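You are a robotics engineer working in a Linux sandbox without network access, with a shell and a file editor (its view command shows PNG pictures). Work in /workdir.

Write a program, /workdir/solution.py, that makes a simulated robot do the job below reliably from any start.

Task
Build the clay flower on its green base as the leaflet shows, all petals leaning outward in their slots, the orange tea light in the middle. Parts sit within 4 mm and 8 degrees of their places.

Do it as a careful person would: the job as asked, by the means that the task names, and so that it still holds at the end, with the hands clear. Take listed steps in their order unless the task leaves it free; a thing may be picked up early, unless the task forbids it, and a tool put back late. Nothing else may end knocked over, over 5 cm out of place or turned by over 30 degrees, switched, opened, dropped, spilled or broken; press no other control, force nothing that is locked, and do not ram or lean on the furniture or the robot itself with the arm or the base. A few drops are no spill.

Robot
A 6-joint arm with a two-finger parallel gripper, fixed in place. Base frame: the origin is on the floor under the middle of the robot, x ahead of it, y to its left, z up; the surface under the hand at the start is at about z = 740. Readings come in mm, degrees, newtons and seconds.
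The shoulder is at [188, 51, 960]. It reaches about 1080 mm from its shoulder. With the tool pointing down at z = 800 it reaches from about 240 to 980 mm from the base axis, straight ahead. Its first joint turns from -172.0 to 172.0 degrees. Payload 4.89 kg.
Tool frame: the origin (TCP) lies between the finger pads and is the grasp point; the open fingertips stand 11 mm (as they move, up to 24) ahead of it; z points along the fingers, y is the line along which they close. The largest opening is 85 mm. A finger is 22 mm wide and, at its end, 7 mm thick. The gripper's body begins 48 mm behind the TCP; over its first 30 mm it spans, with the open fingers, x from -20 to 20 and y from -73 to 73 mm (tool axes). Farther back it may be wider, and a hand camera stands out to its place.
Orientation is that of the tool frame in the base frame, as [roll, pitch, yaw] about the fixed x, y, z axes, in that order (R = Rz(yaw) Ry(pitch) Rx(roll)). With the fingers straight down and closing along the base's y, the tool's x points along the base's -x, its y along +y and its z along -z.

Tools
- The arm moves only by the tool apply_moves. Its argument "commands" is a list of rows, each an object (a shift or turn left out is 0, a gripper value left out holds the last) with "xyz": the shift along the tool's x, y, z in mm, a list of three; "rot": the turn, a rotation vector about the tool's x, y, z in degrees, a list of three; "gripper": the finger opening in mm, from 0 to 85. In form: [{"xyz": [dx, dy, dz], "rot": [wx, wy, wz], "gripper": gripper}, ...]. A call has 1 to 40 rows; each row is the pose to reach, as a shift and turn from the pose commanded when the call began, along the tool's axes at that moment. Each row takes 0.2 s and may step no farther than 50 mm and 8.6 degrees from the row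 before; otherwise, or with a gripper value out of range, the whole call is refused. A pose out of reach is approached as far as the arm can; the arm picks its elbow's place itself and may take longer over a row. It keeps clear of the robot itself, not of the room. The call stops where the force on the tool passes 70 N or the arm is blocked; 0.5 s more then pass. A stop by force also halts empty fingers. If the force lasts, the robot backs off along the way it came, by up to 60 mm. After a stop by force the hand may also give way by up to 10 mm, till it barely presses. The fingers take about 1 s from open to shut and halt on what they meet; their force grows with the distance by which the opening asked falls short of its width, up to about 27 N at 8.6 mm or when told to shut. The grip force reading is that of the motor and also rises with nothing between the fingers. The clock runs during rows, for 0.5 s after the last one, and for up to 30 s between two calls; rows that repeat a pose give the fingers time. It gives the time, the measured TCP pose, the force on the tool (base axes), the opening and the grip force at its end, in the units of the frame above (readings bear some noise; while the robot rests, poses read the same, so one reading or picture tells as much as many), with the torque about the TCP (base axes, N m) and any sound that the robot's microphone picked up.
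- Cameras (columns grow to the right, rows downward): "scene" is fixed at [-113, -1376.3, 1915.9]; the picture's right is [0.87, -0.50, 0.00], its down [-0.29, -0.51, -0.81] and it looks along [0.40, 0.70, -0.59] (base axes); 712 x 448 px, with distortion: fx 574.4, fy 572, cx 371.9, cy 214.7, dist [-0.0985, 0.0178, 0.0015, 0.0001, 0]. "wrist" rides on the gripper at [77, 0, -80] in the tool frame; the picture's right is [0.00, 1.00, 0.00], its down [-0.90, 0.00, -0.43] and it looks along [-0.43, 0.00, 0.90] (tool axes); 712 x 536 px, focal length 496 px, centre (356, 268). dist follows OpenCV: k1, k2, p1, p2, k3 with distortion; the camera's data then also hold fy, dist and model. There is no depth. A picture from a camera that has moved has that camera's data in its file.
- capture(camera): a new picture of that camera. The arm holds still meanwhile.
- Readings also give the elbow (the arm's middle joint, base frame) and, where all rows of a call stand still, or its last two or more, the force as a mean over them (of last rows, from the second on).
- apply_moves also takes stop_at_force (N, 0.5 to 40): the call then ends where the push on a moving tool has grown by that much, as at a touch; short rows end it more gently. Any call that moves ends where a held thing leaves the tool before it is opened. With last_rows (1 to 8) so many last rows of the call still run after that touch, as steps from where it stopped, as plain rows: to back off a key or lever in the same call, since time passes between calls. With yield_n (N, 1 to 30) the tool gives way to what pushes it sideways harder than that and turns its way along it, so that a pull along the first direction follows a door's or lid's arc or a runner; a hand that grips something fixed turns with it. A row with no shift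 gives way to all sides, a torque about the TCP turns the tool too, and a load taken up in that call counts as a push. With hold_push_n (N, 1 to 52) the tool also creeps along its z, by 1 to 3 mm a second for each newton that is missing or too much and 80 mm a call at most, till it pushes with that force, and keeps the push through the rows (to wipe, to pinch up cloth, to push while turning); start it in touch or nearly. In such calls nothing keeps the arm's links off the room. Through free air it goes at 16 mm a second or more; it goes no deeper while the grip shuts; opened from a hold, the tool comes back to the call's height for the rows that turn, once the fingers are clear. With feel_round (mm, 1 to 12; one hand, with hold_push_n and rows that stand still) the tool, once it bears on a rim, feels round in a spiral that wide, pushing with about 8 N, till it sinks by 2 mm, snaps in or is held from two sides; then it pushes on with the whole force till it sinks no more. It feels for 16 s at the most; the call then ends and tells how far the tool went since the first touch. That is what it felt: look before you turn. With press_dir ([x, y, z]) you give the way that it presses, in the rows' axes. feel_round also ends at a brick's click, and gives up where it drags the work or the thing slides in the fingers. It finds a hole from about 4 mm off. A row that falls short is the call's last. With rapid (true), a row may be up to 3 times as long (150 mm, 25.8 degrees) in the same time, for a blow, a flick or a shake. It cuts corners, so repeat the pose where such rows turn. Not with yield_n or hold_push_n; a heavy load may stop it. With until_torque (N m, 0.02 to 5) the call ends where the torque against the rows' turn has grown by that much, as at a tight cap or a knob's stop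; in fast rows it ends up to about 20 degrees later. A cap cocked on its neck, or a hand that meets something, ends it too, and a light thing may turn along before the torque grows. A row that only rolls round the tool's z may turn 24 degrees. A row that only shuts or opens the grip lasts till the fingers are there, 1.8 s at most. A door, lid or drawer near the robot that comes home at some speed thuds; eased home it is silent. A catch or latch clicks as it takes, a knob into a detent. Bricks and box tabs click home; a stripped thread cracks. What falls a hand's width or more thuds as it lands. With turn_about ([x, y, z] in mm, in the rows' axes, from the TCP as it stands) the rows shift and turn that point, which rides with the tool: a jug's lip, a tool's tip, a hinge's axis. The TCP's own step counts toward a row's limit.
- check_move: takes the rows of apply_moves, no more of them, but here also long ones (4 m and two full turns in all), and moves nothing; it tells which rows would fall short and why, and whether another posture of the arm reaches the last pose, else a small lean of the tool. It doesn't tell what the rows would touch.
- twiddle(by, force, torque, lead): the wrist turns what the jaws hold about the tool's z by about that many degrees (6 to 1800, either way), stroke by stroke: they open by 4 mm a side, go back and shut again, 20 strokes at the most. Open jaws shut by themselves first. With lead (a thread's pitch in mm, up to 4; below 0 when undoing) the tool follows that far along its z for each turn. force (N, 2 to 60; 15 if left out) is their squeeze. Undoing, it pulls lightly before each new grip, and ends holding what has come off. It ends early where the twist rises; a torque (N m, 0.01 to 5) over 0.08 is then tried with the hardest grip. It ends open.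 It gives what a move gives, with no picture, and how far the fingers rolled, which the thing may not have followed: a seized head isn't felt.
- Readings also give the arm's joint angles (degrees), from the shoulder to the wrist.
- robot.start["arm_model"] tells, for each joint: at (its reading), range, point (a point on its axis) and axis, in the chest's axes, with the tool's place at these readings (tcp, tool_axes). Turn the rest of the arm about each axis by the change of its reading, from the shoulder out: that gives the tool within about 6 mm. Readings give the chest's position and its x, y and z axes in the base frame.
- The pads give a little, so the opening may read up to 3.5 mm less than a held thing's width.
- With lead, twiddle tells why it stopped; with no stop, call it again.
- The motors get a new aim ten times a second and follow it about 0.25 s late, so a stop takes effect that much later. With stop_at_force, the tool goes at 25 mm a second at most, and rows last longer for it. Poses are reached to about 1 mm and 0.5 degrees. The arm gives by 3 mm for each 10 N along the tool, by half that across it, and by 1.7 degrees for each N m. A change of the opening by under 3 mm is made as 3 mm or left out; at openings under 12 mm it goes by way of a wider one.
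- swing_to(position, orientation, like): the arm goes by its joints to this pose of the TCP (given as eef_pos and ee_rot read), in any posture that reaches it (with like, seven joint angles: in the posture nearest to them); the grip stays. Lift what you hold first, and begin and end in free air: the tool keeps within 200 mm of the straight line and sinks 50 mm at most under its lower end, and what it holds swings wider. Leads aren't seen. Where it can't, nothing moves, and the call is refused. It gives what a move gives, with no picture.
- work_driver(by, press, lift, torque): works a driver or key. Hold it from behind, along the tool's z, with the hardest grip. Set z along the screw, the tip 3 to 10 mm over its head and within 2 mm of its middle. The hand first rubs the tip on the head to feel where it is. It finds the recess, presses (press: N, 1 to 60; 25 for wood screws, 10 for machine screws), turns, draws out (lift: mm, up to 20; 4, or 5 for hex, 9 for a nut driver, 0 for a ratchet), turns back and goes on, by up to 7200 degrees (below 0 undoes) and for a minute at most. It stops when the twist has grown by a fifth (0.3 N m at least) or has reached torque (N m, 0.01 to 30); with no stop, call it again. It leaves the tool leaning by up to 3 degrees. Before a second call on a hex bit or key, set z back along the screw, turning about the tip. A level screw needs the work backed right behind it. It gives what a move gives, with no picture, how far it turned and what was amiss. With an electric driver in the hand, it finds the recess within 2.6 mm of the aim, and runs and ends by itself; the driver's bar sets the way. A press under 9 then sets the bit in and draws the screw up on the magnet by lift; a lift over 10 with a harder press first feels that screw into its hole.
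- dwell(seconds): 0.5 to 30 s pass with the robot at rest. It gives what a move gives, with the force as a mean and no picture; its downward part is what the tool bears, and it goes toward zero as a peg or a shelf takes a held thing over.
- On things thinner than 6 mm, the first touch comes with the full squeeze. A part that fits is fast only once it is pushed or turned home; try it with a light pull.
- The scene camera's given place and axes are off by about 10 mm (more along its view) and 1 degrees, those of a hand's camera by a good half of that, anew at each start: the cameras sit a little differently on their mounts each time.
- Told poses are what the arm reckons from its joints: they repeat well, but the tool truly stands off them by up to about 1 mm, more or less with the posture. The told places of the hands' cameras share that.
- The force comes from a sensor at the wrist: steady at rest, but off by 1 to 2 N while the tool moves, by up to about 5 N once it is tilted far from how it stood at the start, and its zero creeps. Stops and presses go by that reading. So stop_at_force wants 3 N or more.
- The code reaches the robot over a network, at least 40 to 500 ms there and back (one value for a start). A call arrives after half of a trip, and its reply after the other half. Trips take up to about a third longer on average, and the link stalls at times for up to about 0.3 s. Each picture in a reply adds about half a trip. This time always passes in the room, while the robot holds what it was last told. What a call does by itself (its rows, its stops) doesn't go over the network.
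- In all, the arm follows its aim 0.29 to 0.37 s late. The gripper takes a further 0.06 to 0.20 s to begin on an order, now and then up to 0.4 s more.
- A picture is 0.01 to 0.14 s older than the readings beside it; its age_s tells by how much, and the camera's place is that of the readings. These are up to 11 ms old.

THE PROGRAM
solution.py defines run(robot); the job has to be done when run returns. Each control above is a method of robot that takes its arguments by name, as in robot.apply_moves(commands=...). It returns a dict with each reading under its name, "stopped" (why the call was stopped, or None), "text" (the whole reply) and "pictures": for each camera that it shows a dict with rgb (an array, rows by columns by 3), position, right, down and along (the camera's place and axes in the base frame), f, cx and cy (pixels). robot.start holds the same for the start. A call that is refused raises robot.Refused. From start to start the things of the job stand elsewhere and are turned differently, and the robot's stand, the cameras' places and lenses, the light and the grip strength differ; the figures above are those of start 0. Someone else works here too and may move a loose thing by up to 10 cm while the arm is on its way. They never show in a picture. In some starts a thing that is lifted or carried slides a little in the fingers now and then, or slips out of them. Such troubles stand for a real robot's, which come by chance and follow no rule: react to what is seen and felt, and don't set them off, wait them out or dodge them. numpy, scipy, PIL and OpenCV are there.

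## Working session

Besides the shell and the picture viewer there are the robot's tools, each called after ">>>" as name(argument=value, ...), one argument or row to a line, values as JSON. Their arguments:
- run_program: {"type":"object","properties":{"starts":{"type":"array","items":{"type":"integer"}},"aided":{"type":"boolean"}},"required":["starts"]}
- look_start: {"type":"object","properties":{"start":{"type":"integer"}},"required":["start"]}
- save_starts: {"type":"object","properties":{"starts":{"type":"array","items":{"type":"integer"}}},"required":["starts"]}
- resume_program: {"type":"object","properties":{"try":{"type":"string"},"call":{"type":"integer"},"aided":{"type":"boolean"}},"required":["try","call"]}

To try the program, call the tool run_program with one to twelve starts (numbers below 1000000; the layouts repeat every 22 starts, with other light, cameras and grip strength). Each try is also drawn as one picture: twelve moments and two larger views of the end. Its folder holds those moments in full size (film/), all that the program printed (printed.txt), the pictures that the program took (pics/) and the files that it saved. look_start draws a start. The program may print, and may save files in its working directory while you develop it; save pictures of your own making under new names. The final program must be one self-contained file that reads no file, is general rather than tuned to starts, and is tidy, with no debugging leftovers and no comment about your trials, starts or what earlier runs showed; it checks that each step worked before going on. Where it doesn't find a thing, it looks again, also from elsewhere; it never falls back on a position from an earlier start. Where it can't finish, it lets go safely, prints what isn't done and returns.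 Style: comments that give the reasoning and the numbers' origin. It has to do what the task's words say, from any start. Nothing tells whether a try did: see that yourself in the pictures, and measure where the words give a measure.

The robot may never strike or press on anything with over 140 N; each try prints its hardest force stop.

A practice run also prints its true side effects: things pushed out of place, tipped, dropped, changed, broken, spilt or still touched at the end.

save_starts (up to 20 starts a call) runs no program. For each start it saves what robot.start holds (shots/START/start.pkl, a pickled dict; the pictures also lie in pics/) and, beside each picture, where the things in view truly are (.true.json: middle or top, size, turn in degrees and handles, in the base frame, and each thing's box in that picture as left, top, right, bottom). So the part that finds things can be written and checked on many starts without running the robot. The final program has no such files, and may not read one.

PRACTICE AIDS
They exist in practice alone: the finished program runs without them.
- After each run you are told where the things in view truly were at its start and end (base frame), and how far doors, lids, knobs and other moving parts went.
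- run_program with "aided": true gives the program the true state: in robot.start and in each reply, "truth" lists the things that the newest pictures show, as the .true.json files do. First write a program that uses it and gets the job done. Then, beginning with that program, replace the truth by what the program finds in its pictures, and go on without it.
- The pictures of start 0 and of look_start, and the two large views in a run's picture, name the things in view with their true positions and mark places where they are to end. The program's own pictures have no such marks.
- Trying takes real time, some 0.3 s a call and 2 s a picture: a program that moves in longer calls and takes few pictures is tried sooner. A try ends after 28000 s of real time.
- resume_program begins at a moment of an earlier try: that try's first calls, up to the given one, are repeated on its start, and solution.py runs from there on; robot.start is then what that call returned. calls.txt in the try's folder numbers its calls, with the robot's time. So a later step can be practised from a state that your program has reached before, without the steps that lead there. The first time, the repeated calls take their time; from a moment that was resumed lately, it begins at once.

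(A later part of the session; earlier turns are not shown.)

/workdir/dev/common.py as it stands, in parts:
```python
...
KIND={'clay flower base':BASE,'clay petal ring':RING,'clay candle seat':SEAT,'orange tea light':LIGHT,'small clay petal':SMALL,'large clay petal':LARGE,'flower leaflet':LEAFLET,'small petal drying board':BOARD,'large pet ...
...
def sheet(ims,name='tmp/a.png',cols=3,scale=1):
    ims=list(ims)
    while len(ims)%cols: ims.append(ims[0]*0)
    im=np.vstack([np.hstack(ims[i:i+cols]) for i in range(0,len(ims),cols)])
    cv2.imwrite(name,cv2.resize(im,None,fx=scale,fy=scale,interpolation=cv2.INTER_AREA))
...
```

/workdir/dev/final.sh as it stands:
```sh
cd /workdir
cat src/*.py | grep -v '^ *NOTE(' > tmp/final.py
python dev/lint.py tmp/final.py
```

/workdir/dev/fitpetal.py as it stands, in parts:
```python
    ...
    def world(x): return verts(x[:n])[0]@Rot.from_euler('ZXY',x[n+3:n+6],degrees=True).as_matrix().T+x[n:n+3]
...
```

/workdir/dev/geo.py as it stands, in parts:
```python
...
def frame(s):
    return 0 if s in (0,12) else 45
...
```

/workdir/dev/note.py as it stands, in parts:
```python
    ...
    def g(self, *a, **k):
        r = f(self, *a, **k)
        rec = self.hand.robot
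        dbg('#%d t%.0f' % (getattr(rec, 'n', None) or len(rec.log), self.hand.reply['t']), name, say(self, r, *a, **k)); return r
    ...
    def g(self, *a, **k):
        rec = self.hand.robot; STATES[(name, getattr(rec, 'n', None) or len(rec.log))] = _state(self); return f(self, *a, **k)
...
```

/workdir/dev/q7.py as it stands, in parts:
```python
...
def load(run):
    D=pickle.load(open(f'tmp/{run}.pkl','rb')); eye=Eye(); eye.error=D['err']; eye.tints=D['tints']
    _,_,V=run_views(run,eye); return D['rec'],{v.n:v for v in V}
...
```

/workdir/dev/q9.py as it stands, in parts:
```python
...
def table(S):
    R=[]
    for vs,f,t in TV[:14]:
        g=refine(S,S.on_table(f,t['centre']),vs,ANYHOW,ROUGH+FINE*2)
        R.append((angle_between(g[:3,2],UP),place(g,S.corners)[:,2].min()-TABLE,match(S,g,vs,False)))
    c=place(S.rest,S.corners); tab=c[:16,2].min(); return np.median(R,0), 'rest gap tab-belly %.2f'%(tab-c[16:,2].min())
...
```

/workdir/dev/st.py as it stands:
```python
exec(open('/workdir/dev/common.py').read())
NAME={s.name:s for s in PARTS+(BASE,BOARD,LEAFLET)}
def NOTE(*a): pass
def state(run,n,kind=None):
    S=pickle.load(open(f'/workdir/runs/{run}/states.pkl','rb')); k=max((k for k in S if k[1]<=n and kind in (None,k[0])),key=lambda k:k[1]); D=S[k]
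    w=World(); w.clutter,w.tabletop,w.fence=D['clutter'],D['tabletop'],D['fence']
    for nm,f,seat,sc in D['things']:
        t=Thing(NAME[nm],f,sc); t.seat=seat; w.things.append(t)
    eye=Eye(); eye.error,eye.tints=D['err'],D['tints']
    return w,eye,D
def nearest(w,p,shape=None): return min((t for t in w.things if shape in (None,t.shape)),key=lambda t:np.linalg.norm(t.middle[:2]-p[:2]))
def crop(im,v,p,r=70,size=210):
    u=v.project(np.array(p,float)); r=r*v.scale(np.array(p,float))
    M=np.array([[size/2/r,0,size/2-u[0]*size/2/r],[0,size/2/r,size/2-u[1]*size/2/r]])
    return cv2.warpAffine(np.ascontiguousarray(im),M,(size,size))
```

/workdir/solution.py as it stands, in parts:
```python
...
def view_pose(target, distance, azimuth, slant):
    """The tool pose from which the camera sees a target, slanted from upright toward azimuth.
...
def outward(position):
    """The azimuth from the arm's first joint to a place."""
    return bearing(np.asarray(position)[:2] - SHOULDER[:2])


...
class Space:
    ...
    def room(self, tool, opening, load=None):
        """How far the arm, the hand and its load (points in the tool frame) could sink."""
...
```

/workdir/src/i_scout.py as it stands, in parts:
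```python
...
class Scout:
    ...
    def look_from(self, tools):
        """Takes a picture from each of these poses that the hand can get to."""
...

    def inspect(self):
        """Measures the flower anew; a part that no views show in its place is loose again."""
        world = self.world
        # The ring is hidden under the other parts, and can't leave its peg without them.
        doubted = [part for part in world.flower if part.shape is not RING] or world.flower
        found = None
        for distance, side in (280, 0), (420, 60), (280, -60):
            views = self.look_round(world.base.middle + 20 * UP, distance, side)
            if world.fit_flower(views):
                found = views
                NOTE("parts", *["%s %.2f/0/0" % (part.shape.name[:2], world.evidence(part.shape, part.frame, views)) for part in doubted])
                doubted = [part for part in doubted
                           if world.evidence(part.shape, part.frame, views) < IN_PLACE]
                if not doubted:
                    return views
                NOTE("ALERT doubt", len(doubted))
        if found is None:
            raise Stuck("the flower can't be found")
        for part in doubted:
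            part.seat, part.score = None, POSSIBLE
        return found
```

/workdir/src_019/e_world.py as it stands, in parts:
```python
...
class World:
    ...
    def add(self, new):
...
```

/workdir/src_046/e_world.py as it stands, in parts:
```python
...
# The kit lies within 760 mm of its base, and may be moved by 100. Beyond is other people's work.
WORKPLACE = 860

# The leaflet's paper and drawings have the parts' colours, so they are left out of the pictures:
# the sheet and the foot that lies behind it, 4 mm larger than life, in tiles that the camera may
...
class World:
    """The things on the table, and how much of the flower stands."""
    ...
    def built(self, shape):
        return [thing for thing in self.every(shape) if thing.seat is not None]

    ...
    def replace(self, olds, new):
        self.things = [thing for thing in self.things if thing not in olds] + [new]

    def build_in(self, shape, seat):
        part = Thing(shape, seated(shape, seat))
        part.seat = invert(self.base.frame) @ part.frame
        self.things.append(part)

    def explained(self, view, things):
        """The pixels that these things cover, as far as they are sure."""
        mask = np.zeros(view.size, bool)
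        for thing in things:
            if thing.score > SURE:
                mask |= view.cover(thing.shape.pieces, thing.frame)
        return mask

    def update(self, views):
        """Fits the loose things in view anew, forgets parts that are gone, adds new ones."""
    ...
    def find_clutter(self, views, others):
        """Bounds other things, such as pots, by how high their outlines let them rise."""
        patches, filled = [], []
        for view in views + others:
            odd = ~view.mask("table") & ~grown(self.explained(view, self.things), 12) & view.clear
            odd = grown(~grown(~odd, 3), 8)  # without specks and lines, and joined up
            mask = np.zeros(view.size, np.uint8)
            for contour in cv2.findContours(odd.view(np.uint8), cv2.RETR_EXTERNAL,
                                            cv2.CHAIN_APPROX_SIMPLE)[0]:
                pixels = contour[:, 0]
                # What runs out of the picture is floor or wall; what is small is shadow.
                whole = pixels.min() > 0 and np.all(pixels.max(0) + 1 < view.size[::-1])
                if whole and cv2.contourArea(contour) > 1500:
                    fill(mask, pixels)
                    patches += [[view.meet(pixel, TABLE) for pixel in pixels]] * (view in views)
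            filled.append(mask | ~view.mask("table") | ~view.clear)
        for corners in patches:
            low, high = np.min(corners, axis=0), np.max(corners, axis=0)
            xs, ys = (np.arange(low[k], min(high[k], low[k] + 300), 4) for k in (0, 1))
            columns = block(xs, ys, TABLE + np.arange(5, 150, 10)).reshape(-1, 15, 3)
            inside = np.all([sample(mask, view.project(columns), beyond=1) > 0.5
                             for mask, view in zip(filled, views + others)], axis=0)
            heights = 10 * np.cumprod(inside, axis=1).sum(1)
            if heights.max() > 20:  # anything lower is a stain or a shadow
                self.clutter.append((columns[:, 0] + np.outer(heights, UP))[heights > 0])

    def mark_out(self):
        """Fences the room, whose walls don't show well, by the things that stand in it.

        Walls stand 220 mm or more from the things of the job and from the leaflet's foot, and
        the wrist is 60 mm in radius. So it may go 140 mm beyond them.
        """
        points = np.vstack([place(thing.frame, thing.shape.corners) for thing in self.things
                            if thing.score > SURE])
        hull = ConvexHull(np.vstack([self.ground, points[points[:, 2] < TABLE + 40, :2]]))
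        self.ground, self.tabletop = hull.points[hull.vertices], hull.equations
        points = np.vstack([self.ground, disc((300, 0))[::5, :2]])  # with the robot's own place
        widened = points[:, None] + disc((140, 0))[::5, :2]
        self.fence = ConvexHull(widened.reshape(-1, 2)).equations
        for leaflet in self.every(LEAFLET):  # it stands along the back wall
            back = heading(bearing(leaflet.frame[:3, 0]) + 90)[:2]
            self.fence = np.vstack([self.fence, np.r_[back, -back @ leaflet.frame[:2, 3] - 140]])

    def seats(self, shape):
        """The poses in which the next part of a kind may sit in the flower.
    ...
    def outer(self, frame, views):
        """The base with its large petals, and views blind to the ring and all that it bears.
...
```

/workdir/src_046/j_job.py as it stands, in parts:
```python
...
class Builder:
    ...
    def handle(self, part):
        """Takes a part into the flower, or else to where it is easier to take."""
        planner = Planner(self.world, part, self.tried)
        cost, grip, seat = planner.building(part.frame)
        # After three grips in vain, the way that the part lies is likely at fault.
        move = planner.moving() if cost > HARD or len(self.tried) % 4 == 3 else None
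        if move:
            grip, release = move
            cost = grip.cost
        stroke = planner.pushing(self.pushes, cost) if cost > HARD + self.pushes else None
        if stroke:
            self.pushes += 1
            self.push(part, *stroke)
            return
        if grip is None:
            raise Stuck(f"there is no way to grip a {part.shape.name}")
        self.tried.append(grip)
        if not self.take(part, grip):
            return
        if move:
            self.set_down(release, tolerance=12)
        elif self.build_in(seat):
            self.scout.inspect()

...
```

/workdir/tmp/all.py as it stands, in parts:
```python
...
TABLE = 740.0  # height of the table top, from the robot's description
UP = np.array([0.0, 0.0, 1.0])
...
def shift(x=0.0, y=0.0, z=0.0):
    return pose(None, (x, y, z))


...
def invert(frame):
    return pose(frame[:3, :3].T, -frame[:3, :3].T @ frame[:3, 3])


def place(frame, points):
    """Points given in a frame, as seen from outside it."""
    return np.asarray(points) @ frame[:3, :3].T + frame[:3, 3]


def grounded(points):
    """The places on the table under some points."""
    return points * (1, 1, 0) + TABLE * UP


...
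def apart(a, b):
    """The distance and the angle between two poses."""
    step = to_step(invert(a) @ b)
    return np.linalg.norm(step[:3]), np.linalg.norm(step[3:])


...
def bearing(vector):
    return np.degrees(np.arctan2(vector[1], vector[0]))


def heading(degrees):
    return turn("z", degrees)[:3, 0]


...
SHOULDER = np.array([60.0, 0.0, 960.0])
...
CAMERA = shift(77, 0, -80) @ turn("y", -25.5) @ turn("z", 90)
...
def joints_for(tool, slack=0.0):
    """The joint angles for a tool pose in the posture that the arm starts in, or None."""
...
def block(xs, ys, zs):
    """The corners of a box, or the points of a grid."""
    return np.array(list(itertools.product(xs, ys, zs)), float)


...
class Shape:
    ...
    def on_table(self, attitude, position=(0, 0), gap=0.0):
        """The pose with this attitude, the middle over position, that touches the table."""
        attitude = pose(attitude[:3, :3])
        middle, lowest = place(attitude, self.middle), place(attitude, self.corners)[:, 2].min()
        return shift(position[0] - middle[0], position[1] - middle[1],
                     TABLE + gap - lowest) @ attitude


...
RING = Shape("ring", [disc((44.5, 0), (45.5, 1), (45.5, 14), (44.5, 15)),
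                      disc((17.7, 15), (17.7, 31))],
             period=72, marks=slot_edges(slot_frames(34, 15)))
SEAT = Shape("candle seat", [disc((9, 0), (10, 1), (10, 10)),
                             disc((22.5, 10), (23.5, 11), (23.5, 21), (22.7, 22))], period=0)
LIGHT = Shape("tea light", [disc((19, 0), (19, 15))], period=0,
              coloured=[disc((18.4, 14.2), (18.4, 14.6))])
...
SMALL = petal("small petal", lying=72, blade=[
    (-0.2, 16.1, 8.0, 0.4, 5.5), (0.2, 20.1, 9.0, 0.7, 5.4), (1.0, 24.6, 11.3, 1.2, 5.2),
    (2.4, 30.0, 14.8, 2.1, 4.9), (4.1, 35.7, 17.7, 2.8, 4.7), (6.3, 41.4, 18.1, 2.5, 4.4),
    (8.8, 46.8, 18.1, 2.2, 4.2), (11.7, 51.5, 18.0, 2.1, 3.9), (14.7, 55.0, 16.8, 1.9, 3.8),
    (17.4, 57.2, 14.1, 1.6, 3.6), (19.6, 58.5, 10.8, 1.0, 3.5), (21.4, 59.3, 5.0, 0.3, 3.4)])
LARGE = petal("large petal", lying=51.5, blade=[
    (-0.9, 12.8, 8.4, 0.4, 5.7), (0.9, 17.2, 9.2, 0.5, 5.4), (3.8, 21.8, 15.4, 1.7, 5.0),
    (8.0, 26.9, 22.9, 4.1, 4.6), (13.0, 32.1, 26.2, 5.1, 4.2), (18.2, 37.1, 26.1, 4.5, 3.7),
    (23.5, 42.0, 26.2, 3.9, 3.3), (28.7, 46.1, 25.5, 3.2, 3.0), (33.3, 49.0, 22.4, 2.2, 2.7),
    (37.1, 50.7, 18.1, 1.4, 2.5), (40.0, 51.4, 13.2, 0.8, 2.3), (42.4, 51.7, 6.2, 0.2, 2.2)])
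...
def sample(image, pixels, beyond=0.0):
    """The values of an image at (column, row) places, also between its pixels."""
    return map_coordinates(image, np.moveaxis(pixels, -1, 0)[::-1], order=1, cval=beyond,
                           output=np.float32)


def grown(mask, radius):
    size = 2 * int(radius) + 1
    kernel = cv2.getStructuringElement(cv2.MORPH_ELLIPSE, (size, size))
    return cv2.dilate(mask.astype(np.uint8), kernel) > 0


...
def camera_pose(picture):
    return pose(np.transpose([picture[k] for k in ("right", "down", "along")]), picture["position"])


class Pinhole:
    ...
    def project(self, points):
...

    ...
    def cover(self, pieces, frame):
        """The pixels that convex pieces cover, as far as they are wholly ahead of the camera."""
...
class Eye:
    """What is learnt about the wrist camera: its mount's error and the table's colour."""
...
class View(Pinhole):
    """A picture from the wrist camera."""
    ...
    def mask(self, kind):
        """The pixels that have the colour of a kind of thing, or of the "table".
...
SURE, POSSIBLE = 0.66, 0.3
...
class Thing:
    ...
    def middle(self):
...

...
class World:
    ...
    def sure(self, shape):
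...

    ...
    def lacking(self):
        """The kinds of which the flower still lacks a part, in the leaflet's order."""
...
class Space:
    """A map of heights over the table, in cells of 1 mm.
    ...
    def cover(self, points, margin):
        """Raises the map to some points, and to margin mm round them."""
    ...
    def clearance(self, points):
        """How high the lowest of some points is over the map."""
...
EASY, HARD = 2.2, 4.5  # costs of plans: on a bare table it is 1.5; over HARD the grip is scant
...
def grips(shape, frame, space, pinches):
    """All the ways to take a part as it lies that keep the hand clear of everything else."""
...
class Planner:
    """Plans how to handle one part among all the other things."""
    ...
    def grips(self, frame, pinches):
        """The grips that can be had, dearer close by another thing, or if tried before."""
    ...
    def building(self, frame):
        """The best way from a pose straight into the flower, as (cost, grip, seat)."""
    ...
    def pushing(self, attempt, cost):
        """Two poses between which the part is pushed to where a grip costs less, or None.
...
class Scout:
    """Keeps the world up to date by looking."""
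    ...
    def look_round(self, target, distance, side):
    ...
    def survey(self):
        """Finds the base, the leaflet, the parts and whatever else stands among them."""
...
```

```bash
cd /workdir; cat > dev/x9.py <<'E'
exec(open('/workdir/dev/st.py').read())
part_no=int(sys.argv[1]); rng=np.random.default_rng(part_no); out=[]; seen=set()
runs=[r.split('/')[-2] for a in ('048','042','033','030','027','026','025') for r in sorted(glob.glob(f'/workdir/runs/{a}*/states.pkl'))]
R=[]
for run in runs:
    lay=int(run.split('start')[1])%22
    if lay not in seen: seen.add(lay); R.append(run)
for run in R[part_no::2]:
    start,log=pickle.load(open(f'/workdir/runs/{run}/log.pkl','rb')); odd={}
    for name,kw,r in log[:120]:
        for t in r.get('truth') or []:
            if t['name'] not in KIND: odd[(t['name'],round(t['centre'][0]/20))]=t
    del log,start
    S=pickle.load(open(f'/workdir/runs/{run}/states.pkl','rb')); ks=[k for k in S if k[0]=='handle']; n=bad=0
    for it in range(200):
        k=ks[rng.integers(len(ks))]; w,eye,D=state(run,k[1],'handle'); shape=w.lacking()[0]
        if not w.sure(shape): continue
        part=w.sure(shape)[rng.integers(len(w.sure(shape)))]; old=part.middle
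        if old[2]>752 and shape in (SMALL,LARGE): continue
        d=heading(rng.uniform(0,360))*rng.uniform(50,100); part.frame=shift(*d)@part.frame; pts=place(part.frame,shape.skin)
        w.things=[t for t in w.things if t.score>SURE]
        cl=w.clutter; w.clutter=[]; sp=Space(w,3,without=part); w.clutter=cl
        if sp.clearance(grounded(pts))<0: continue
        if any(np.linalg.norm(pts[:,:2]-t['centre'][:2],axis=1).min()<max(t['size'][:2])/2+5 for t in odd.values()): continue
        P=Planner(w,part); G=list(P.grips(part.frame,shape.pinches)); c=min((g.cost for g in G),default=np.inf); n+=1
        if c>HARD:
            push=P.pushing(0,c) is not None
            w.clutter=[]; c2=min((g.cost for g in Planner(w,part).grips(part.frame,shape.pinches)),default=np.inf); w.clutter=cl
            print('  ',run,k[1],shape.name,part.middle.round(),'cost %.1f noclutter %.1f'%(c,c2),'push' if push else 'NOPUSH','r %.0f'%np.linalg.norm((part.middle-SHOULDER)[:2]),flush=True)
            out.append((run,k[1],shape.name,old,part.frame,c,c2,push))
        if n>=30: break
    print(run,n,flush=True)
pickle.dump(out,open(f'/workdir/tmp/mc{part_no}.pkl','wb'))
E
(python dev/x9.py 0 > tmp/mc0.txt 2>&1 &) ; timeout 570 python dev/x9.py 1 > tmp/mc1.txt 2>&1; cat tmp/mc0.txt tmp/mc1.txt
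```

```text
   048_start404 371 large petal [821. 711. 751.] cost inf noclutter inf NOPUSH r 1041
   048_start404 474 large petal [660. 899. 743.] cost inf noclutter inf NOPUSH r 1081
   048_start404 454 large petal [641. 947. 743.] cost inf noclutter inf NOPUSH r 1111
   048_start404 454 large petal [828. 675. 751.] cost inf noclutter inf NOPUSH r 1022
   048_start404 343 large petal [623. 928. 743.] cost inf noclutter inf NOPUSH r 1085
048_start404 30
042_start241 30
   042_start271 282 small petal [708. 307. 744.] cost 5.1 noclutter 5.1 push r 718
042_start271 30
   042_start283 466 large petal [1140. -216.  743.] cost inf noclutter inf NOPUSH r 1101
   042_start283 480 large petal [1139. -235.  743.] cost inf noclutter inf NOPUSH r 1104
042_start283 30
033_start108 30
   030_start67 367 large petal [ 279. 1059.  743.] cost inf noclutter inf NOPUSH r 1081
   030_start67 413 large petal [ 246. 1053.  743.] cost 7.4 noclutter 7.4 NOPUSH r 1069
   030_start67 236 small petal [858. 556. 744.] cost inf noclutter 1.6 NOPUSH r 973
   030_start67 179 small petal [557. 497. 744.] cost 8.4 noclutter 8.4 push r 703
030_start67 30
   030_start72 482 large petal [ 276. 1070.  743.] cost inf noclutter inf NOPUSH r 1092
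   030_start72 379 large petal [ 181. 1049.  743.] cost 10.5 noclutter 10.5 push r 1056
   030_start72 352 large petal [323. 963. 743.] cost 7.9 noclutter 7.9 push r 999
030_start72 30
027_start55 30
   027_start57 470 large petal [ 421. 1000.  744.] cost inf noclutter inf NOPUSH r 1063
   027_start57 208 small petal [889. 468. 744.] cost 8.1 noclutter 2.5 push r 952
027_start57 30
026_start18 30
   025_start15 266 large petal [369. 596. 743.] cost 6.4 noclutter 6.4 push r 671
042_start224 30
042_start256 30
   042_start273 233 small petal [849. 663. 744.] cost inf noclutter 2.7 NOPUSH r 1030
042_start273 30
042_start313 30
   033_start76 426 large petal [852. 833. 744.] cost inf noclutter inf NOPUSH r 1149
   033_start76 120 tea light [946. 130. 747.] cost inf noclutter 0.5 NOPUSH r 896
   033_start76 400 large petal [848. 760. 742.] cost inf noclutter inf NOPUSH r 1095
   033_start76 426 large petal [858. 733. 744.] cost inf noclutter inf NOPUSH r 1083
033_start76 30
   030_start68 265 small petal [891. 611. 744.] cost 8.3 noclutter 8.3 push r 1031
   030_start68 212 small petal [966. 566. 743.] cost 6.8 noclutter 6.8 NOPUSH r 1069
   030_start68 175 small petal [842. 613. 743.] cost inf noclutter inf NOPUSH r 994
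   030_start68 265 small petal [896. 623. 744.] cost 8.4 noclutter 8.4 NOPUSH r 1043
   030_start68 212 small petal [833. 576. 743.] cost 5.7 noclutter 5.7 NOPUSH r 964
   030_start68 212 small petal [928. 600. 743.] cost 6.0 noclutter 6.0 NOPUSH r 1055
030_start68 30
027_start47 30
   027_start56 296 large petal [ 262. -123.  743.] cost 8.9 noclutter 8.9 push r 237
   027_start56 95 candle seat [ 695. -883.  752.] cost inf noclutter inf NOPUSH r 1088
027_start56 30
   027_start60 408 large petal [382. 849. 745.] cost 7.8 noclutter 7.8 push r 908
027_start60 30
   026_start39 246 small petal [810. 665. 744.] cost 7.7 noclutter 7.7 push r 1002
026_start39 30
```

```bash
cd /workdir; cat runs/047_start404/pics/172_wrist.json | head -c 700; echo; cat > dev/x10.py <<'E'
exec(open('/workdir/dev/st.py').read())
import json
S=pickle.load(open('/workdir/runs/048_start404/states.pkl','rb'))
k=[k for k in S if k[0]=='handle' and sum(t[2] is not None for t in S[k]['things'])==2][0]
w,eye,D=state('048_start404',k[1],'handle'); part=nearest(w,np.array([872,123,747.]),LIGHT); part.frame=LIGHT.on_table(np.eye(4),(927,89))
def pic(run,n):
    j=json.load(open(f'/workdir/runs/{run}/pics/{n:03d}_wrist.json')); j=j.get('camera',j) if isinstance(j.get('camera'),dict) else j
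    p=dict(j,rgb=cv2.imread(f'/workdir/runs/{run}/pics/{n:03d}_wrist.png')[:,:,::-1])
    return View(p,camera_pose(p)@invert(CAMERA),85,eye)
V=[pic('047_start404',n) for n in (159,163,168,172,177,181)]
if __name__=='__main__' and len(sys.argv)==1:
    sheet([np.where(v.mask('table')[...,None],v.rgb[:,:,::-1]//2+np.uint8([100,0,0]),v.rgb[:,:,::-1]) for v in V],scale=.6)
E
python dev/x10.py
```

```text
{"position": [729.9, 69.2, 861.2], "right": [-0.1039, 0.9946, 0.0035], "down": [0.3938, 0.038, 0.9184], "along": [0.9133, 0.0968, -0.3956], "f": 495.8, "cx": 356.0, "cy": 268.0, "age_s": 0.063}
```

View /workdir/tmp/a.png

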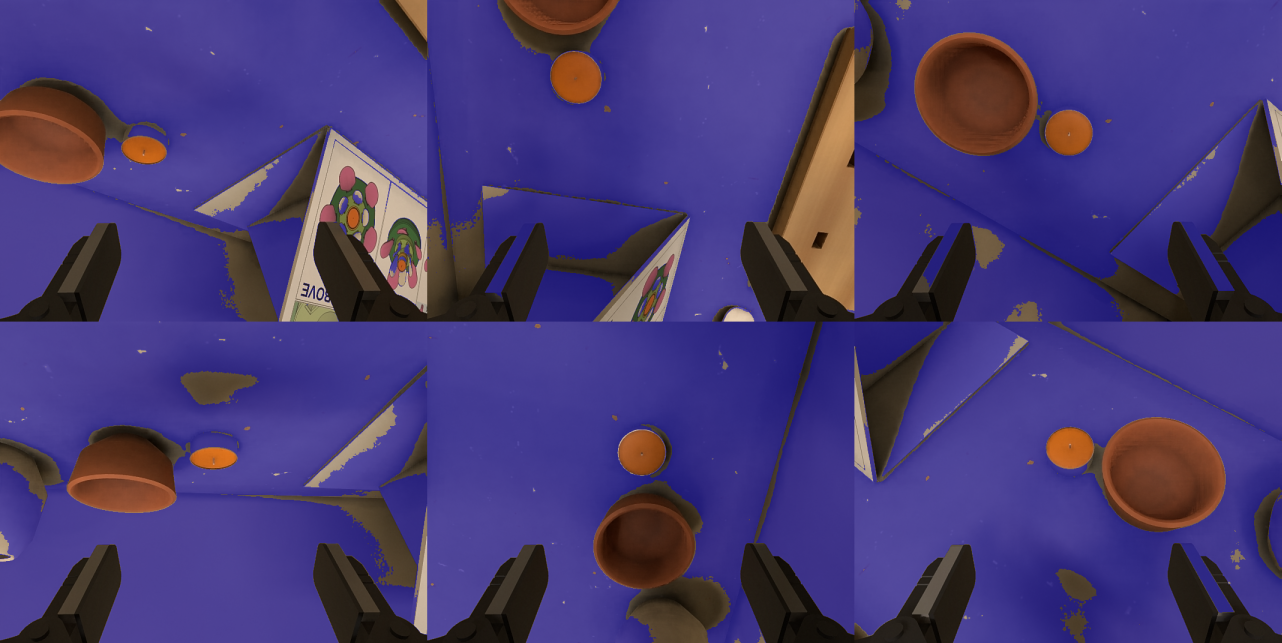

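```bash
cd /workdir; python - <<'E'
def sub(f,a,b):
    s=open(f).read(); assert s.count(a)==1,(f,a,s.count(a)); open(f,'w').write(s.replace(a,b))
sub('src/e_world.py','''    def mark_out(self):''','''    def clutter_near(self, spot):
        """The indices of the unknown things that may be in the way of a hand at a spot."""
        return [index for index, tops in enumerate(self.clutter)
                if np.linalg.norm((tops - spot)[:, :2], axis=1).min() < 80]  # the hand's half width

    def trim_clutter(self, spot, views):
        """Lowers the bounds on things near a spot to where more views show bare table behind."""
        bare = [~grown(~(view.mask("table") & view.clear), 3) for view in views]
        for index in self.clutter_near(spot):
            tops = self.clutter[index]
            columns = grounded(tops)[:, None] + np.outer(LEVELS, UP)
            free = np.any([sample(mask.view(np.uint8), view.project(columns)) > 0.5
                           for mask, view in zip(bare, views)], axis=0)
            heights = np.minimum(((LEVELS + 10) * ~free).max(1), tops[:, 2] - TABLE)
            if np.mean(heights > 30) > 0.3:  # a pot of the table's colour would vanish altogether
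                self.clutter[index] = (grounded(tops) + np.outer(heights, UP))[heights > 0]

    def mark_out(self):''')
sub('src/e_world.py','''            columns = block(xs, ys, TABLE + np.arange(5, 150, 10)).reshape(-1, 15, 3)''','''            columns = block(xs, ys, TABLE + LEVELS).reshape(-1, len(LEVELS), 3)''')
sub('src/e_world.py','''WORKPLACE = 860
''','''WORKPLACE = 860
LEVELS = np.arange(5, 150, 10)  # the heights at which unknown things, such as pots, are probed
''')
sub('src/j_job.py','''        cost, grip, seat = planner.building(part.frame)
        # After''','''        cost, grip, seat = planner.building(part.frame)
        if cost > HARD and self.world.clutter_near(part.middle):  # the survey overrates its size
            for side in -90, 90:
                self.world.trim_clutter(part.middle, self.scout.look_round(part.middle, 260, side))
            planner = Planner(self.world, part, self.tried)
            cost, grip, seat = planner.building(part.frame)
        # After''')
E
cat > dev/x11.py <<'E'
sys_argv=__import__('sys').argv.append('x')
exec(open('/workdir/dev/x10.py').read())
def show():
    P=Planner(w,part); G=list(P.grips(part.frame,LIGHT.pinches)); print(len(G),min((g.cost for g in G),default=9),P.building(part.frame)[0])
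    H=P.tight.heights[1400+850:1400+1070,1400-200:1400+140]-TABLE
    im=cv2.applyColorMap(np.clip(H*1.7,0,255).astype(np.uint8),cv2.COLORMAP_TURBO); im=cv2.resize(im,None,fx=1.5,fy=1.5,interpolation=0)
    for (x,y),r in ((927,89),19),((935,20),40),((965,-100),45): cv2.circle(im,(int((y+200)*1.5),int((x-850)*1.5)),int(r*1.5),(255,255,255),1)
    return im
ims=[show()]; print(w.clutter_near(part.middle))
for vs in V[0:2],V[2:4]:
    w.trim_clutter(part.middle,vs); ims.append(show()); print([w.clutter[i][:,2].max() for i in w.clutter_near(part.middle)])
print(w.clutter_near(np.array([960,-100,740.])))
w.trim_clutter(np.array([960,-100,740.]),V); ims.append(show())
sheet(ims,cols=2)
E
python dev/x11.py
```

```text
2 0.9958518866079009 1.1101131070289105
[4, 9]
2 0.9958518866079009 1.1101131070289105
[np.float64(875.0), np.float64(875.0)]
2 0.9958518866079009 1.1101131070289105
[np.float64(875.0), np.float64(875.0)]
[4, 5, 6, 7, 8, 9]
3 0.9958518866079009 1.1101131070289105
```

View /workdir/tmp/a.png

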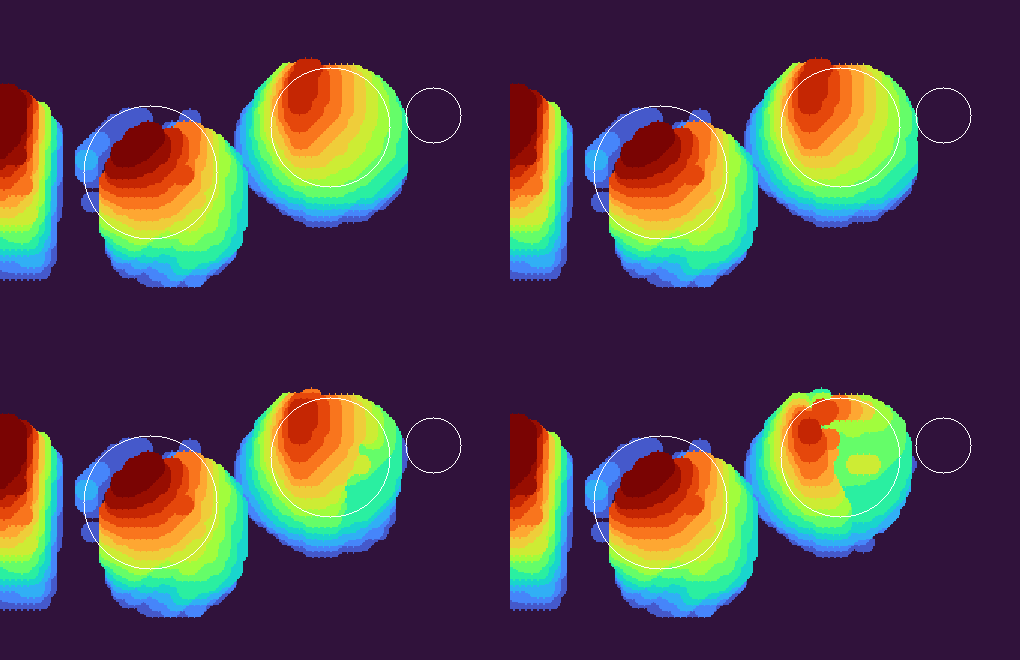

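```bash
cd /workdir; ls runs/047_start404; head -5 runs/047_start404/calls.txt | cut -c1-300; tail -36 runs/047_start404/calls.txt | cut -c1-150 | head -14
```

```text
calls.txt
film
film.png
pics
printed.txt
solution.py
1 3.0 s apply_moves
2 3.1 s capture
3 4.8 s apply_moves
4 4.9 s capture
5 7.4 s apply_moves
126 251.7 s apply_moves
127 253.8 s apply_moves
128 255.7 s apply_moves
129 258.2 s apply_moves
130 260.2 s apply_moves
131 261.5 s apply_moves
132 261.7 s capture
133 263.1 s apply_moves
134 265.9 s apply_moves
135 267.0 s apply_moves
136 267.2 s capture
137 270.6 s apply_moves
138 273.2 s apply_moves
139 274.5 s apply_moves
```

```bash
cd /workdir; python - <<'E'
def sub(f,a,b):
    s=open(f).read(); assert s.count(a)==1,(f,a,s.count(a)); open(f,'w').write(s.replace(a,b))
sub('src/e_world.py','''            free = np.any([sample(mask.view(np.uint8), view.project(columns)) > 0.5
                           for mask, view in zip(bare, views)], axis=0)
            heights = np.minimum(((LEVELS + 10) * ~free).max(1), tops[:, 2] - TABLE)
''','''            inside = columns[..., 2] < tops[:, 2:]
            for mask, view in zip(bare, views):
                inside &= sample(mask.view(np.uint8), view.project(columns)) < 0.5
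            heights = ((LEVELS + 10) * inside).max(1)  # the rim of a pot overhangs its foot
''')
sub('src/j_job.py','''            for side in -90, 90:
                self.world.trim_clutter(part.middle, self.scout.look_round(part.middle, 260, side))
''','''            views = sum((self.scout.look_round(part.middle, 300, side) for side in (-90, 90)), [])
            self.world.trim_clutter(part.middle, views)
''')
E
cat > dev/offl.py <<'E'
"""survey from the saved pictures of a run without a log"""
exec(open('/workdir/dev/st.py').read())
import json
def load_pic(f):
    return dict(json.load(open(f[:-3]+'json')),rgb=cv2.imread(f)[:,:,::-1])
class FakeHand(Hand):
    def __init__(s,run):
        s.F=sorted(glob.glob(f'/workdir/runs/{run}/pics/*_wrist.png'),key=lambda f:int(f.split('/')[-1].split('_')[0])); s.eye=Eye(); s.load=None; s.asked=85
        p=load_pic(s.F.pop(0)); s._tool=camera_pose(p)@invert(CAMERA)
        s.robot=type('R',(),{'start':{'pictures':{'scene':load_pic(f'/workdir/runs/{run}/pics/000_scene.png')}}})
    tool=property(lambda s:s._tool); opening=85
    joints=property(lambda s:joints_for(s._tool,5))
    def travel(s,space,goal,opening=85): s._tool=goal
    def view(s,f): p=load_pic(f); return View(p,camera_pose(p)@invert(CAMERA),85,s.eye)
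    def look(s):
        v=s.view(s.F.pop(0)); 
        if apart(v.tool,s._tool)[0]>15: print('diverged',s.F[0][-14:],apart(v.tool,s._tool))
        s._tool=v.tool; return v
E
cat > dev/x12.py <<'E'
exec(open('/workdir/dev/offl.py').read())
h=FakeHand('047_start404'); w=World(); sc=Scout(h,w); sc.survey()
for sh in RING,SEAT:
    w.things=[t for t in w.things if t.shape is not sh]; w.build_in(sh,w.seats(sh)[0])
V=[h.view(f'/workdir/runs/047_start404/pics/{n}_wrist.png') for n in (159,163,168,172,177,181,186,190)]
w.update(V[:2]); w.update(V[2:4]); part=nearest(w,np.array([927,89,747.]),LIGHT)
print([(t.shape.name,t.middle.round(),round(t.score,2)) for t in w.things if np.linalg.norm(t.middle-part.middle)<150])
def show():
    P=Planner(w,part); G=list(P.grips(part.frame,LIGHT.pinches)); print(len(G),min((g.cost for g in G),default=9),P.building(part.frame)[0])
    H=P.tight.heights[1400+850:1400+1070,1400-200:1400+240]-TABLE
    im=cv2.applyColorMap(np.clip(H*1.7,0,255).astype(np.uint8),cv2.COLORMAP_TURBO); im=cv2.resize(im,None,fx=1.2,fy=1.2,interpolation=0)
    for (x,y),r in ((927,89),19),((935,20),40),((965,-100),45): cv2.circle(im,(int((y+200)*1.2),int((x-850)*1.2)),int(r*1.2),(255,255,255),1)
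    return im
ims=[show()]; print(w.clutter_near(part.middle))
for vs in V[0:4],V[4:8]:
    w.trim_clutter(part.middle,vs); ims.append(show()); print([w.clutter[i][:,2].max() for i in w.clutter_near(part.middle)])
w.trim_clutter(np.array([960,-100,740.]),V); ims.append(show())
sheet(ims,cols=2)
E
python dev/x12.py
```

```text
[('tea light', array([926.,  89., 747.]), np.float64(0.91))]
0 9 inf
[2, 7]
0 9 inf
[np.float64(895.0), np.float64(895.0)]
0 9 inf
[np.float64(895.0), np.float64(895.0)]
0 9 inf
```

View /workdir/tmp/a.png

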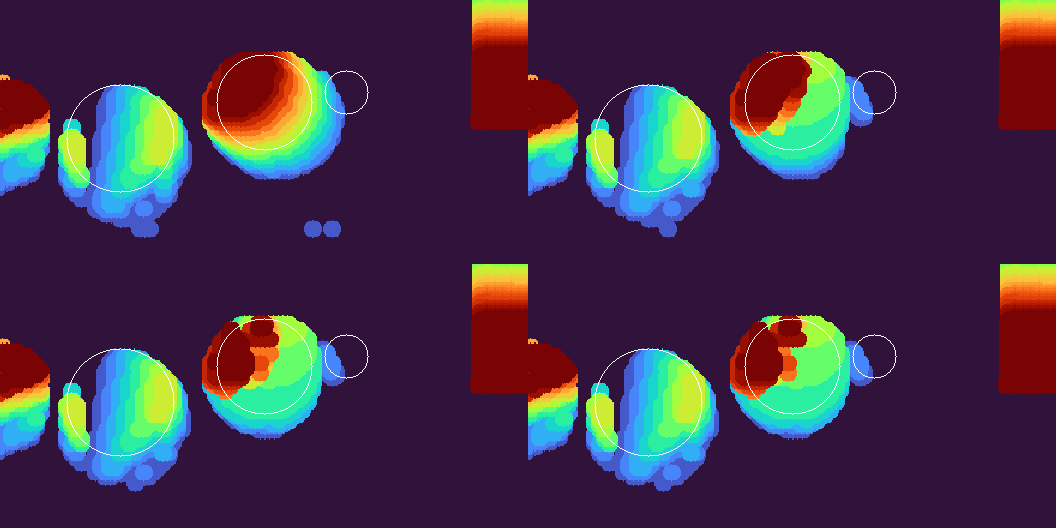

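```bash
cd /workdir; python - <<'E'
def sub(f,a,b):
    s=open(f).read(); assert s.count(a)==1,(f,a,s.count(a)); open(f,'w').write(s.replace(a,b))
s=open('src/e_world.py').read()
a=s.index('    def trim_clutter'); b=s.index('    def mark_out')
s=s[:a]+'''    def trim_clutter(self, part, views):
        """Lowers the bounds on things near a part to where more views show it or the table."""
        bare = [~grown(~view.clear | ~view.mask("table") & ~grown(self.explained(view, [part]), 6), 3)
                for view in views]
        for index in self.clutter_near(part.middle):
            tops = self.clutter[index]
            columns = grounded(tops)[:, None] + np.outer(LEVELS, UP)
            inside = columns[..., 2] < tops[:, 2:]
            for mask, view in zip(bare, views):
                inside &= sample(mask.view(np.uint8), view.project(columns)) < 0.5
            # A column ends at its first gap, but a low gap may be where a pot overhangs its foot.
            heights = (np.cumprod(inside | (LEVELS < 40), axis=1) * inside * (LEVELS + 10)).max(1)
            if np.mean(heights > 30) > 0.3:  # a pot of the table's colour would vanish altogether
                self.clutter[index] = (grounded(tops) + np.outer(heights, UP))[heights > 0]

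'''+s[b:]
open('src/e_world.py','w').write(s)
sub('src/j_job.py','trim_clutter(part.middle, views)','trim_clutter(part, views)')
sub('src/j_job.py','look_round(part.middle, 300, side)','look_round(part.middle, 350, side)')
E
sed -i 's/trim_clutter(part.middle,vs)/trim_clutter(part,vs)/; s/w.trim_clutter(np.array(\[960,-100,740.\]),V)/w.trim_clutter(Thing(LIGHT,LIGHT.on_table(np.eye(4),(900,-100))),V)/' dev/x12.py; python dev/x12.py
```

```text
[('tea light', array([926.,  89., 747.]), np.float64(0.91))]
0 9 inf
[2, 7]
20 0.38085697306803884 0.6146019025132512
[np.float64(815.0), np.float64(815.0)]
23 0.38085697306803884 0.6146019025132512
[np.float64(815.0), np.float64(815.0)]
23 0.38085697306803884 0.6146019025132512
```

View /workdir/tmp/a.png

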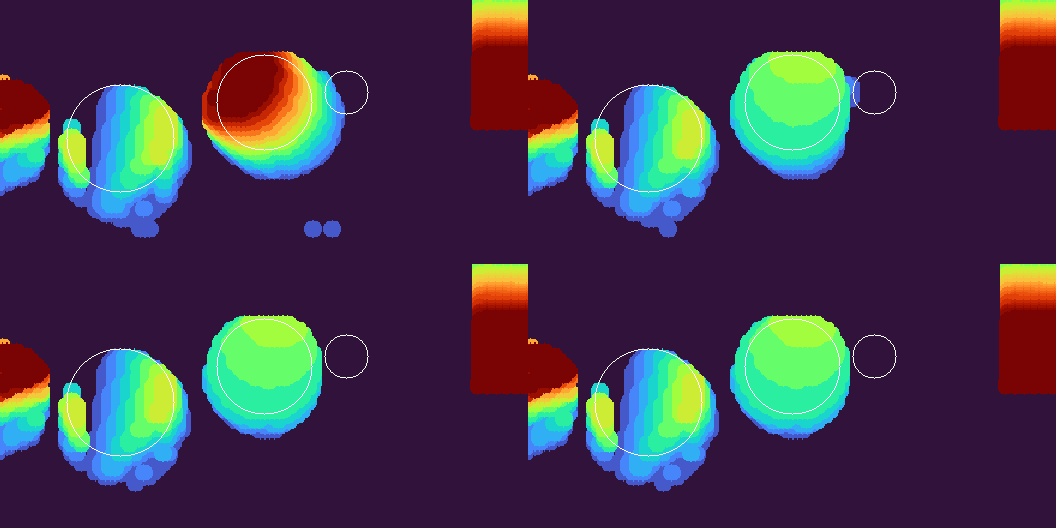

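```bash
cd /workdir; python - <<'E'
def sub(f,a,b):
    s=open(f).read(); assert s.count(a)==1,(f,a,s.count(a)); open(f,'w').write(s.replace(a,b))
sub('src/e_world.py','''        bare = [~grown(~view.clear | ~view.mask("table") & ~grown(self.explained(view, [part]), 6), 3)
                for view in views]
''','''        bare = []
        for view in views:
            own = grown(view.mask(part.shape) & view.cover(part.shape.body, part.frame), 6)
            bare.append(~grown(~(view.clear & (view.mask("table") | own)), 3))
''')
s=open('dev/x12.py').read()
s=s.replace("def show():","""pickle.dump(dict(things=[(t.shape.name, t.frame.copy(), t.seat, t.score) for t in w.things], clutter=list(w.clutter), tabletop=w.tabletop, fence=w.fence, err=h.eye.error, tints=h.eye.tints, cells=sc.cells, asked=85),open('tmp/w_047_start404.pkl','wb'))
print([t.frame[:3,3] for t in w.flower], bearing(w.built(RING)[0].frame[:3,0]))
def show():""")
open('dev/x12.py','w').write(s)
E
python dev/x12.py; python dev/mkresume.py 047_start404 139
```

```text
[('tea light', array([926.,  89., 747.]), np.float64(0.91))]
[array([364.76, 606.23, 761.  ]), array([364.77, 606.24, 782.  ])] 63.33366461245692
0 9 inf
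[2, 7]
20 0.38085697306803884 0.6146019025132512
[np.float64(815.0), np.float64(815.0)]
23 0.38085697306803884 0.6146019025132512
[np.float64(815.0), np.float64(815.0)]
23 0.38085697306803884 0.6146019025132512
```

>>> resume_program(
  try="047_start404",
  call=136,
  aided=false,
)

```text
start 404: the program ran to its end; ended at 413 s after 63 calls; force stops 0; side effects: none; picture: runs/049_start404/film.png
truly, at the start (base frame, mm): clay flower base middle [364.0, 607.0, 756.0], turned 99.0 degrees; clay petal ring middle [454.0, 357.0, 755.0], turned 177.0 degrees; clay candle seat middle [673.0, -80.0, 751.0], turned 121.0 degrees; orange tea light middle [872.0, 123.0, 747.0], turned 86.0 degrees; large clay petal middle [544.0, 522.0, 743.0], turned 84.0 degrees; large clay petal middle [623.0, 429.0, 743.0], turned 118.0 degrees; large clay petal middle [546.0, 747.0, 743.0], turned -76.0 degrees; large clay petal middle [566.0, 895.0, 743.0], turned 8.0 degrees; large clay petal middle [758.0, 651.0, 753.0], turned 18.0 degrees; small clay petal middle [533.0, 12.0, 744.0], turned 133.0 degrees; small clay petal middle [592.0, 371.0, 744.0], turned 7.0 degrees; small clay petal middle [787.0, 498.0, 744.0], turned -82.0 degrees; small clay petal middle [741.0, 343.0, 744.0], turned 167.0 degrees; small clay petal middle [699.0, 371.0, 744.0], turned -56.0 degrees; small petal drying board middle [664.0, 152.0, 750.0], turned -90.0 degrees
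truly, at the end (base frame, mm): clay flower base middle [364.0, 607.0, 756.0], turned 99.0 degrees; clay petal ring middle [366.0, 607.0, 776.0], turned 171.0 degrees; clay candle seat middle [365.0, 607.0, 793.0], turned 179.0 degrees; orange tea light middle [927.0, 89.0, 747.0], turned 90.0 degrees; large clay petal middle [544.0, 522.0, 743.0], turned 84.0 degrees; large clay petal middle [623.0, 429.0, 743.0], turned 118.0 degrees; large clay petal middle [546.0, 747.0, 743.0], turned -76.0 degrees; large clay petal middle [566.0, 895.0, 743.0], turned 8.0 degrees; large clay petal middle [758.0, 651.0, 753.0], turned 18.0 degrees; small clay petal middle [533.0, 12.0, 744.0], turned 133.0 degrees; small clay petal middle [592.0, 371.0, 744.0], turned 7.0 degrees; small clay petal middle [787.0, 498.0, 744.0], turned -82.0 degrees; small clay petal middle [741.0, 343.0, 744.0], turned 167.0 degrees; small clay petal middle [699.0, 371.0, 744.0], turned -56.0 degrees; flower leaflet middle [916.0, 409.0, 873.0], turned -91.0 degrees; small petal drying board middle [664.0, 152.0, 750.0], turned -90.0 degrees
Not done: there is no way to grip a tea light.
Not built in: 1 x tea light
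Not built in: 5 x small petal
Not built in: 5 x large petal
```

```bash
cd /workdir; cut -c1-150 runs/049_start404/dbg.txt; cat > dev/x13.py <<'E'
exec(open('/workdir/dev/st.py').read())
run='049_start404'; S=pickle.load(open(f'/workdir/runs/{run}/states.pkl','rb')); print(list(S)); ims=[]
for k in S:
    if k[0]!='handle': continue
    w,eye,D=state(run,k[1],'handle'); part=nearest(w,np.array([927,89,747.]),LIGHT)
    print([(t.shape.name,t.middle.round(),round(t.score,2)) for t in w.things if np.linalg.norm(t.middle-part.middle)<150])
    P=Planner(w,part); G=list(P.grips(part.frame,LIGHT.pinches)); print(len(G),min((g.cost for g in G),default=9),P.building(part.frame)[0])
    H=P.tight.heights[1400+850:1400+1070,1400-200:1400+240]-TABLE
    im=cv2.applyColorMap(np.clip(H*1.7,0,255).astype(np.uint8),cv2.COLORMAP_TURBO); im=cv2.resize(im,None,fx=1.2,fy=1.2,interpolation=0)
    for (x,y),r in ((927,89),19),((935,20),40),((965,-100),45): cv2.circle(im,(int((y+200)*1.2),int((x-850)*1.2)),int(r*1.2),(255,255,255),1)
    ims.append(im)
sheet(ims,cols=3)
E
python dev/x13.py
```

```text
#8 t280 choose ('tea light', [925.0, 88.0, 747.0], 'tilt', '0', 'score 0.91')
   ALERT stuck there is no way to grip a tea light
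#30 t331 choose ('tea light', [925.0, 89.0, 747.0], 'tilt', '0', 'score 0.94')
   ALERT stuck there is no way to grip a tea light
#51 t384 choose ('tea light', [925.0, 88.0, 747.0], 'tilt', '0', 'score 0.85')
   ALERT stuck there is no way to grip a tea light
[('choose', 0), ('handle', 8), ('choose', 22), ('handle', 30), ('choose', 43), ('handle', 51)]
[('tea light', array([925.,  88., 747.]), np.float64(0.91))]
0 9 inf
[('tea light', array([925.,  89., 747.]), np.float64(0.94))]
0 9 inf
[('tea light', array([925.,  88., 747.]), np.float64(0.85)), ('tea light', array([899.,   4., 760.]), np.float64(0.55))]
0 9 inf
```

View /workdir/tmp/a.png

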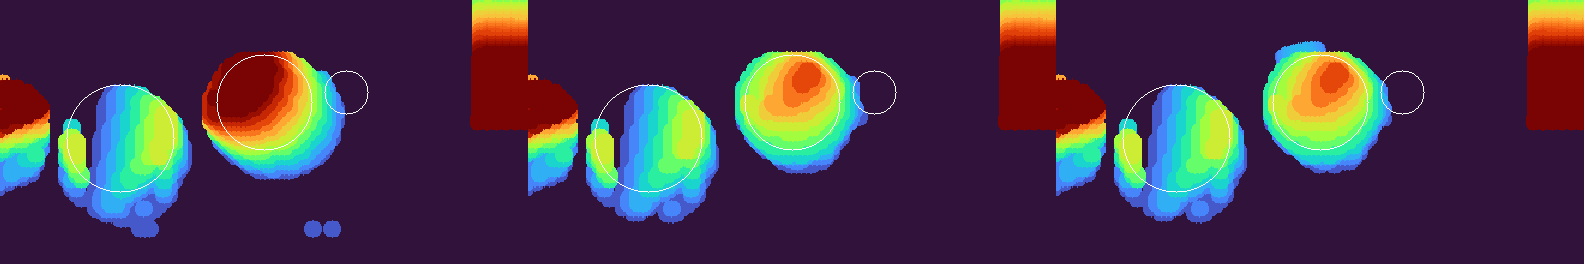

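```bash
cd /workdir; python - <<'E'
def sub(f,a,b):
    s=open(f).read(); assert s.count(a)==1,(f,a,s.count(a)); open(f,'w').write(s.replace(a,b))
sub('src/j_job.py','''        if cost > HARD and self.world.clutter_near(part.middle):  # the survey overrates its size
            views = sum((self.scout.look_round(part.middle, 350, side) for side in (-90, 90)), [])
            self.world.trim_clutter(part, views)
''','''        if cost > HARD and self.world.clutter_near(part.middle):
            self.scout.size_up_clutter(part)
''')
sub('src/i_scout.py','''    def inspect(self):''','''    def size_up_clutter(self, part):
        """Looks at the things beside a part from low down, as views from above overrate them."""
        spot = part.middle
        tools = [view_pose(spot, 260, outward(spot) + swing, slant)
                 for swing in (-40, 0, 40) for slant in (0, 45, 60)]
        self.world.trim_clutter(part, self.look_from(tools))

    def inspect(self):''')
E
cat > dev/x14.py <<'E'
exec(open('/workdir/dev/st.py').read())
C=[('049_start404',0,(927,89))]+[(r,n,place(f,NAME[s].middle)[:2]) for i in (0,1) for r,n,s,o,f,c,c2,p in pickle.load(open(f'tmp/mc{i}.pkl','rb')) if c2<c-1]
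for run,n,p in C:
    w,eye,D=state(run,n); spot=np.r_[p,747]; sp=Space(w,10)
    print(run,spot,[(sw,sl) for sw in (-40,0,40) for sl in (0,45,60) if sp.room(view_pose(spot,260,outward(spot)+sw,sl),85)>20])
E
python dev/x14.py; python dev/mkresume.py 047_start404 139; cat >> solution.py <<'E'
World.lacking = lambda self: [s for s in (RING, SEAT, LIGHT) if not self.built(s)]
E
```

```text
049_start404 [927  89 747] [(0, 45), (0, 60)]
030_start67 [858.16 556.27 747.  ] [(0, 45), (0, 60), (40, 45), (40, 60)]
027_start57 [888.57 468.33 747.  ] [(-40, 45), (-40, 60), (0, 45), (0, 60), (40, 45), (40, 60)]
042_start273 [848.51 663.11 747.  ] [(0, 45), (0, 60), (40, 60)]
033_start76 [946.37 129.97 747.  ] [(0, 45), (0, 60), (40, 45)]
```

>>> resume_program(
  try="047_start404",
  call=136,
  aided=false,
)

```text
start 404: the program ran to its end; ended at 331 s after 34 calls; force stops 0; side effects: none; picture: runs/050_start404/film.png
truly, at the start (base frame, mm): clay flower base middle [364.0, 607.0, 756.0], turned 99.0 degrees; clay petal ring middle [454.0, 357.0, 755.0], turned 177.0 degrees; clay candle seat middle [673.0, -80.0, 751.0], turned 121.0 degrees; orange tea light middle [872.0, 123.0, 747.0], turned 86.0 degrees; large clay petal middle [544.0, 522.0, 743.0], turned 84.0 degrees; large clay petal middle [623.0, 429.0, 743.0], turned 118.0 degrees; large clay petal middle [546.0, 747.0, 743.0], turned -76.0 degrees; large clay petal middle [566.0, 895.0, 743.0], turned 8.0 degrees; large clay petal middle [758.0, 651.0, 753.0], turned 18.0 degrees; small clay petal middle [533.0, 12.0, 744.0], turned 133.0 degrees; small clay petal middle [592.0, 371.0, 744.0], turned 7.0 degrees; small clay petal middle [787.0, 498.0, 744.0], turned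 -82.0 degrees; small clay petal middle [741.0, 343.0, 744.0], turned 167.0 degrees; small clay petal middle [699.0, 371.0, 744.0], turned -56.0 degrees; small petal drying board middle [664.0, 152.0, 750.0], turned -90.0 degrees
truly, at the end (base frame, mm): clay flower base middle [364.0, 607.0, 756.0], turned 99.0 degrees; clay petal ring middle [366.0, 607.0, 776.0], turned 171.0 degrees; clay candle seat middle [365.0, 607.0, 793.0], turned 179.0 degrees; orange tea light middle [366.0, 607.0, 805.0], turned 69.0 degrees; large clay petal middle [544.0, 522.0, 743.0], turned 84.0 degrees; large clay petal middle [623.0, 429.0, 743.0], turned 118.0 degrees; large clay petal middle [546.0, 747.0, 743.0], turned -76.0 degrees; large clay petal middle [566.0, 895.0, 743.0], turned 8.0 degrees; large clay petal middle [758.0, 651.0, 753.0], turned 18.0 degrees; small clay petal middle [592.0, 371.0, 744.0], turned 7.0 degrees; small clay petal middle [741.0, 343.0, 744.0], turned 167.0 degrees; small clay petal middle [699.0, 371.0, 744.0], turned -56.0 degrees; large petal drying board middle [684.0, 684.0, 750.0], turned -91.0 degrees
```

```bash
cd /workdir; sed -i 's/for swing in (-40, 0, 40) for slant in (0, 45, 60)\]/for swing in (-40, 0, 40) for slant in (20, 45, 60)]/' src/i_scout.py; sh dev/final.sh && cp tmp/final.py solution.py; cp -r src src_051; md5sum solution.py
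```

```text
no doc __init__ 15
no doc __init__ 7
no doc __init__ 6
no doc __init__ 11
2062 lines
1bb4fec7c71b905db32bbb1203e4614c  solution.py
```

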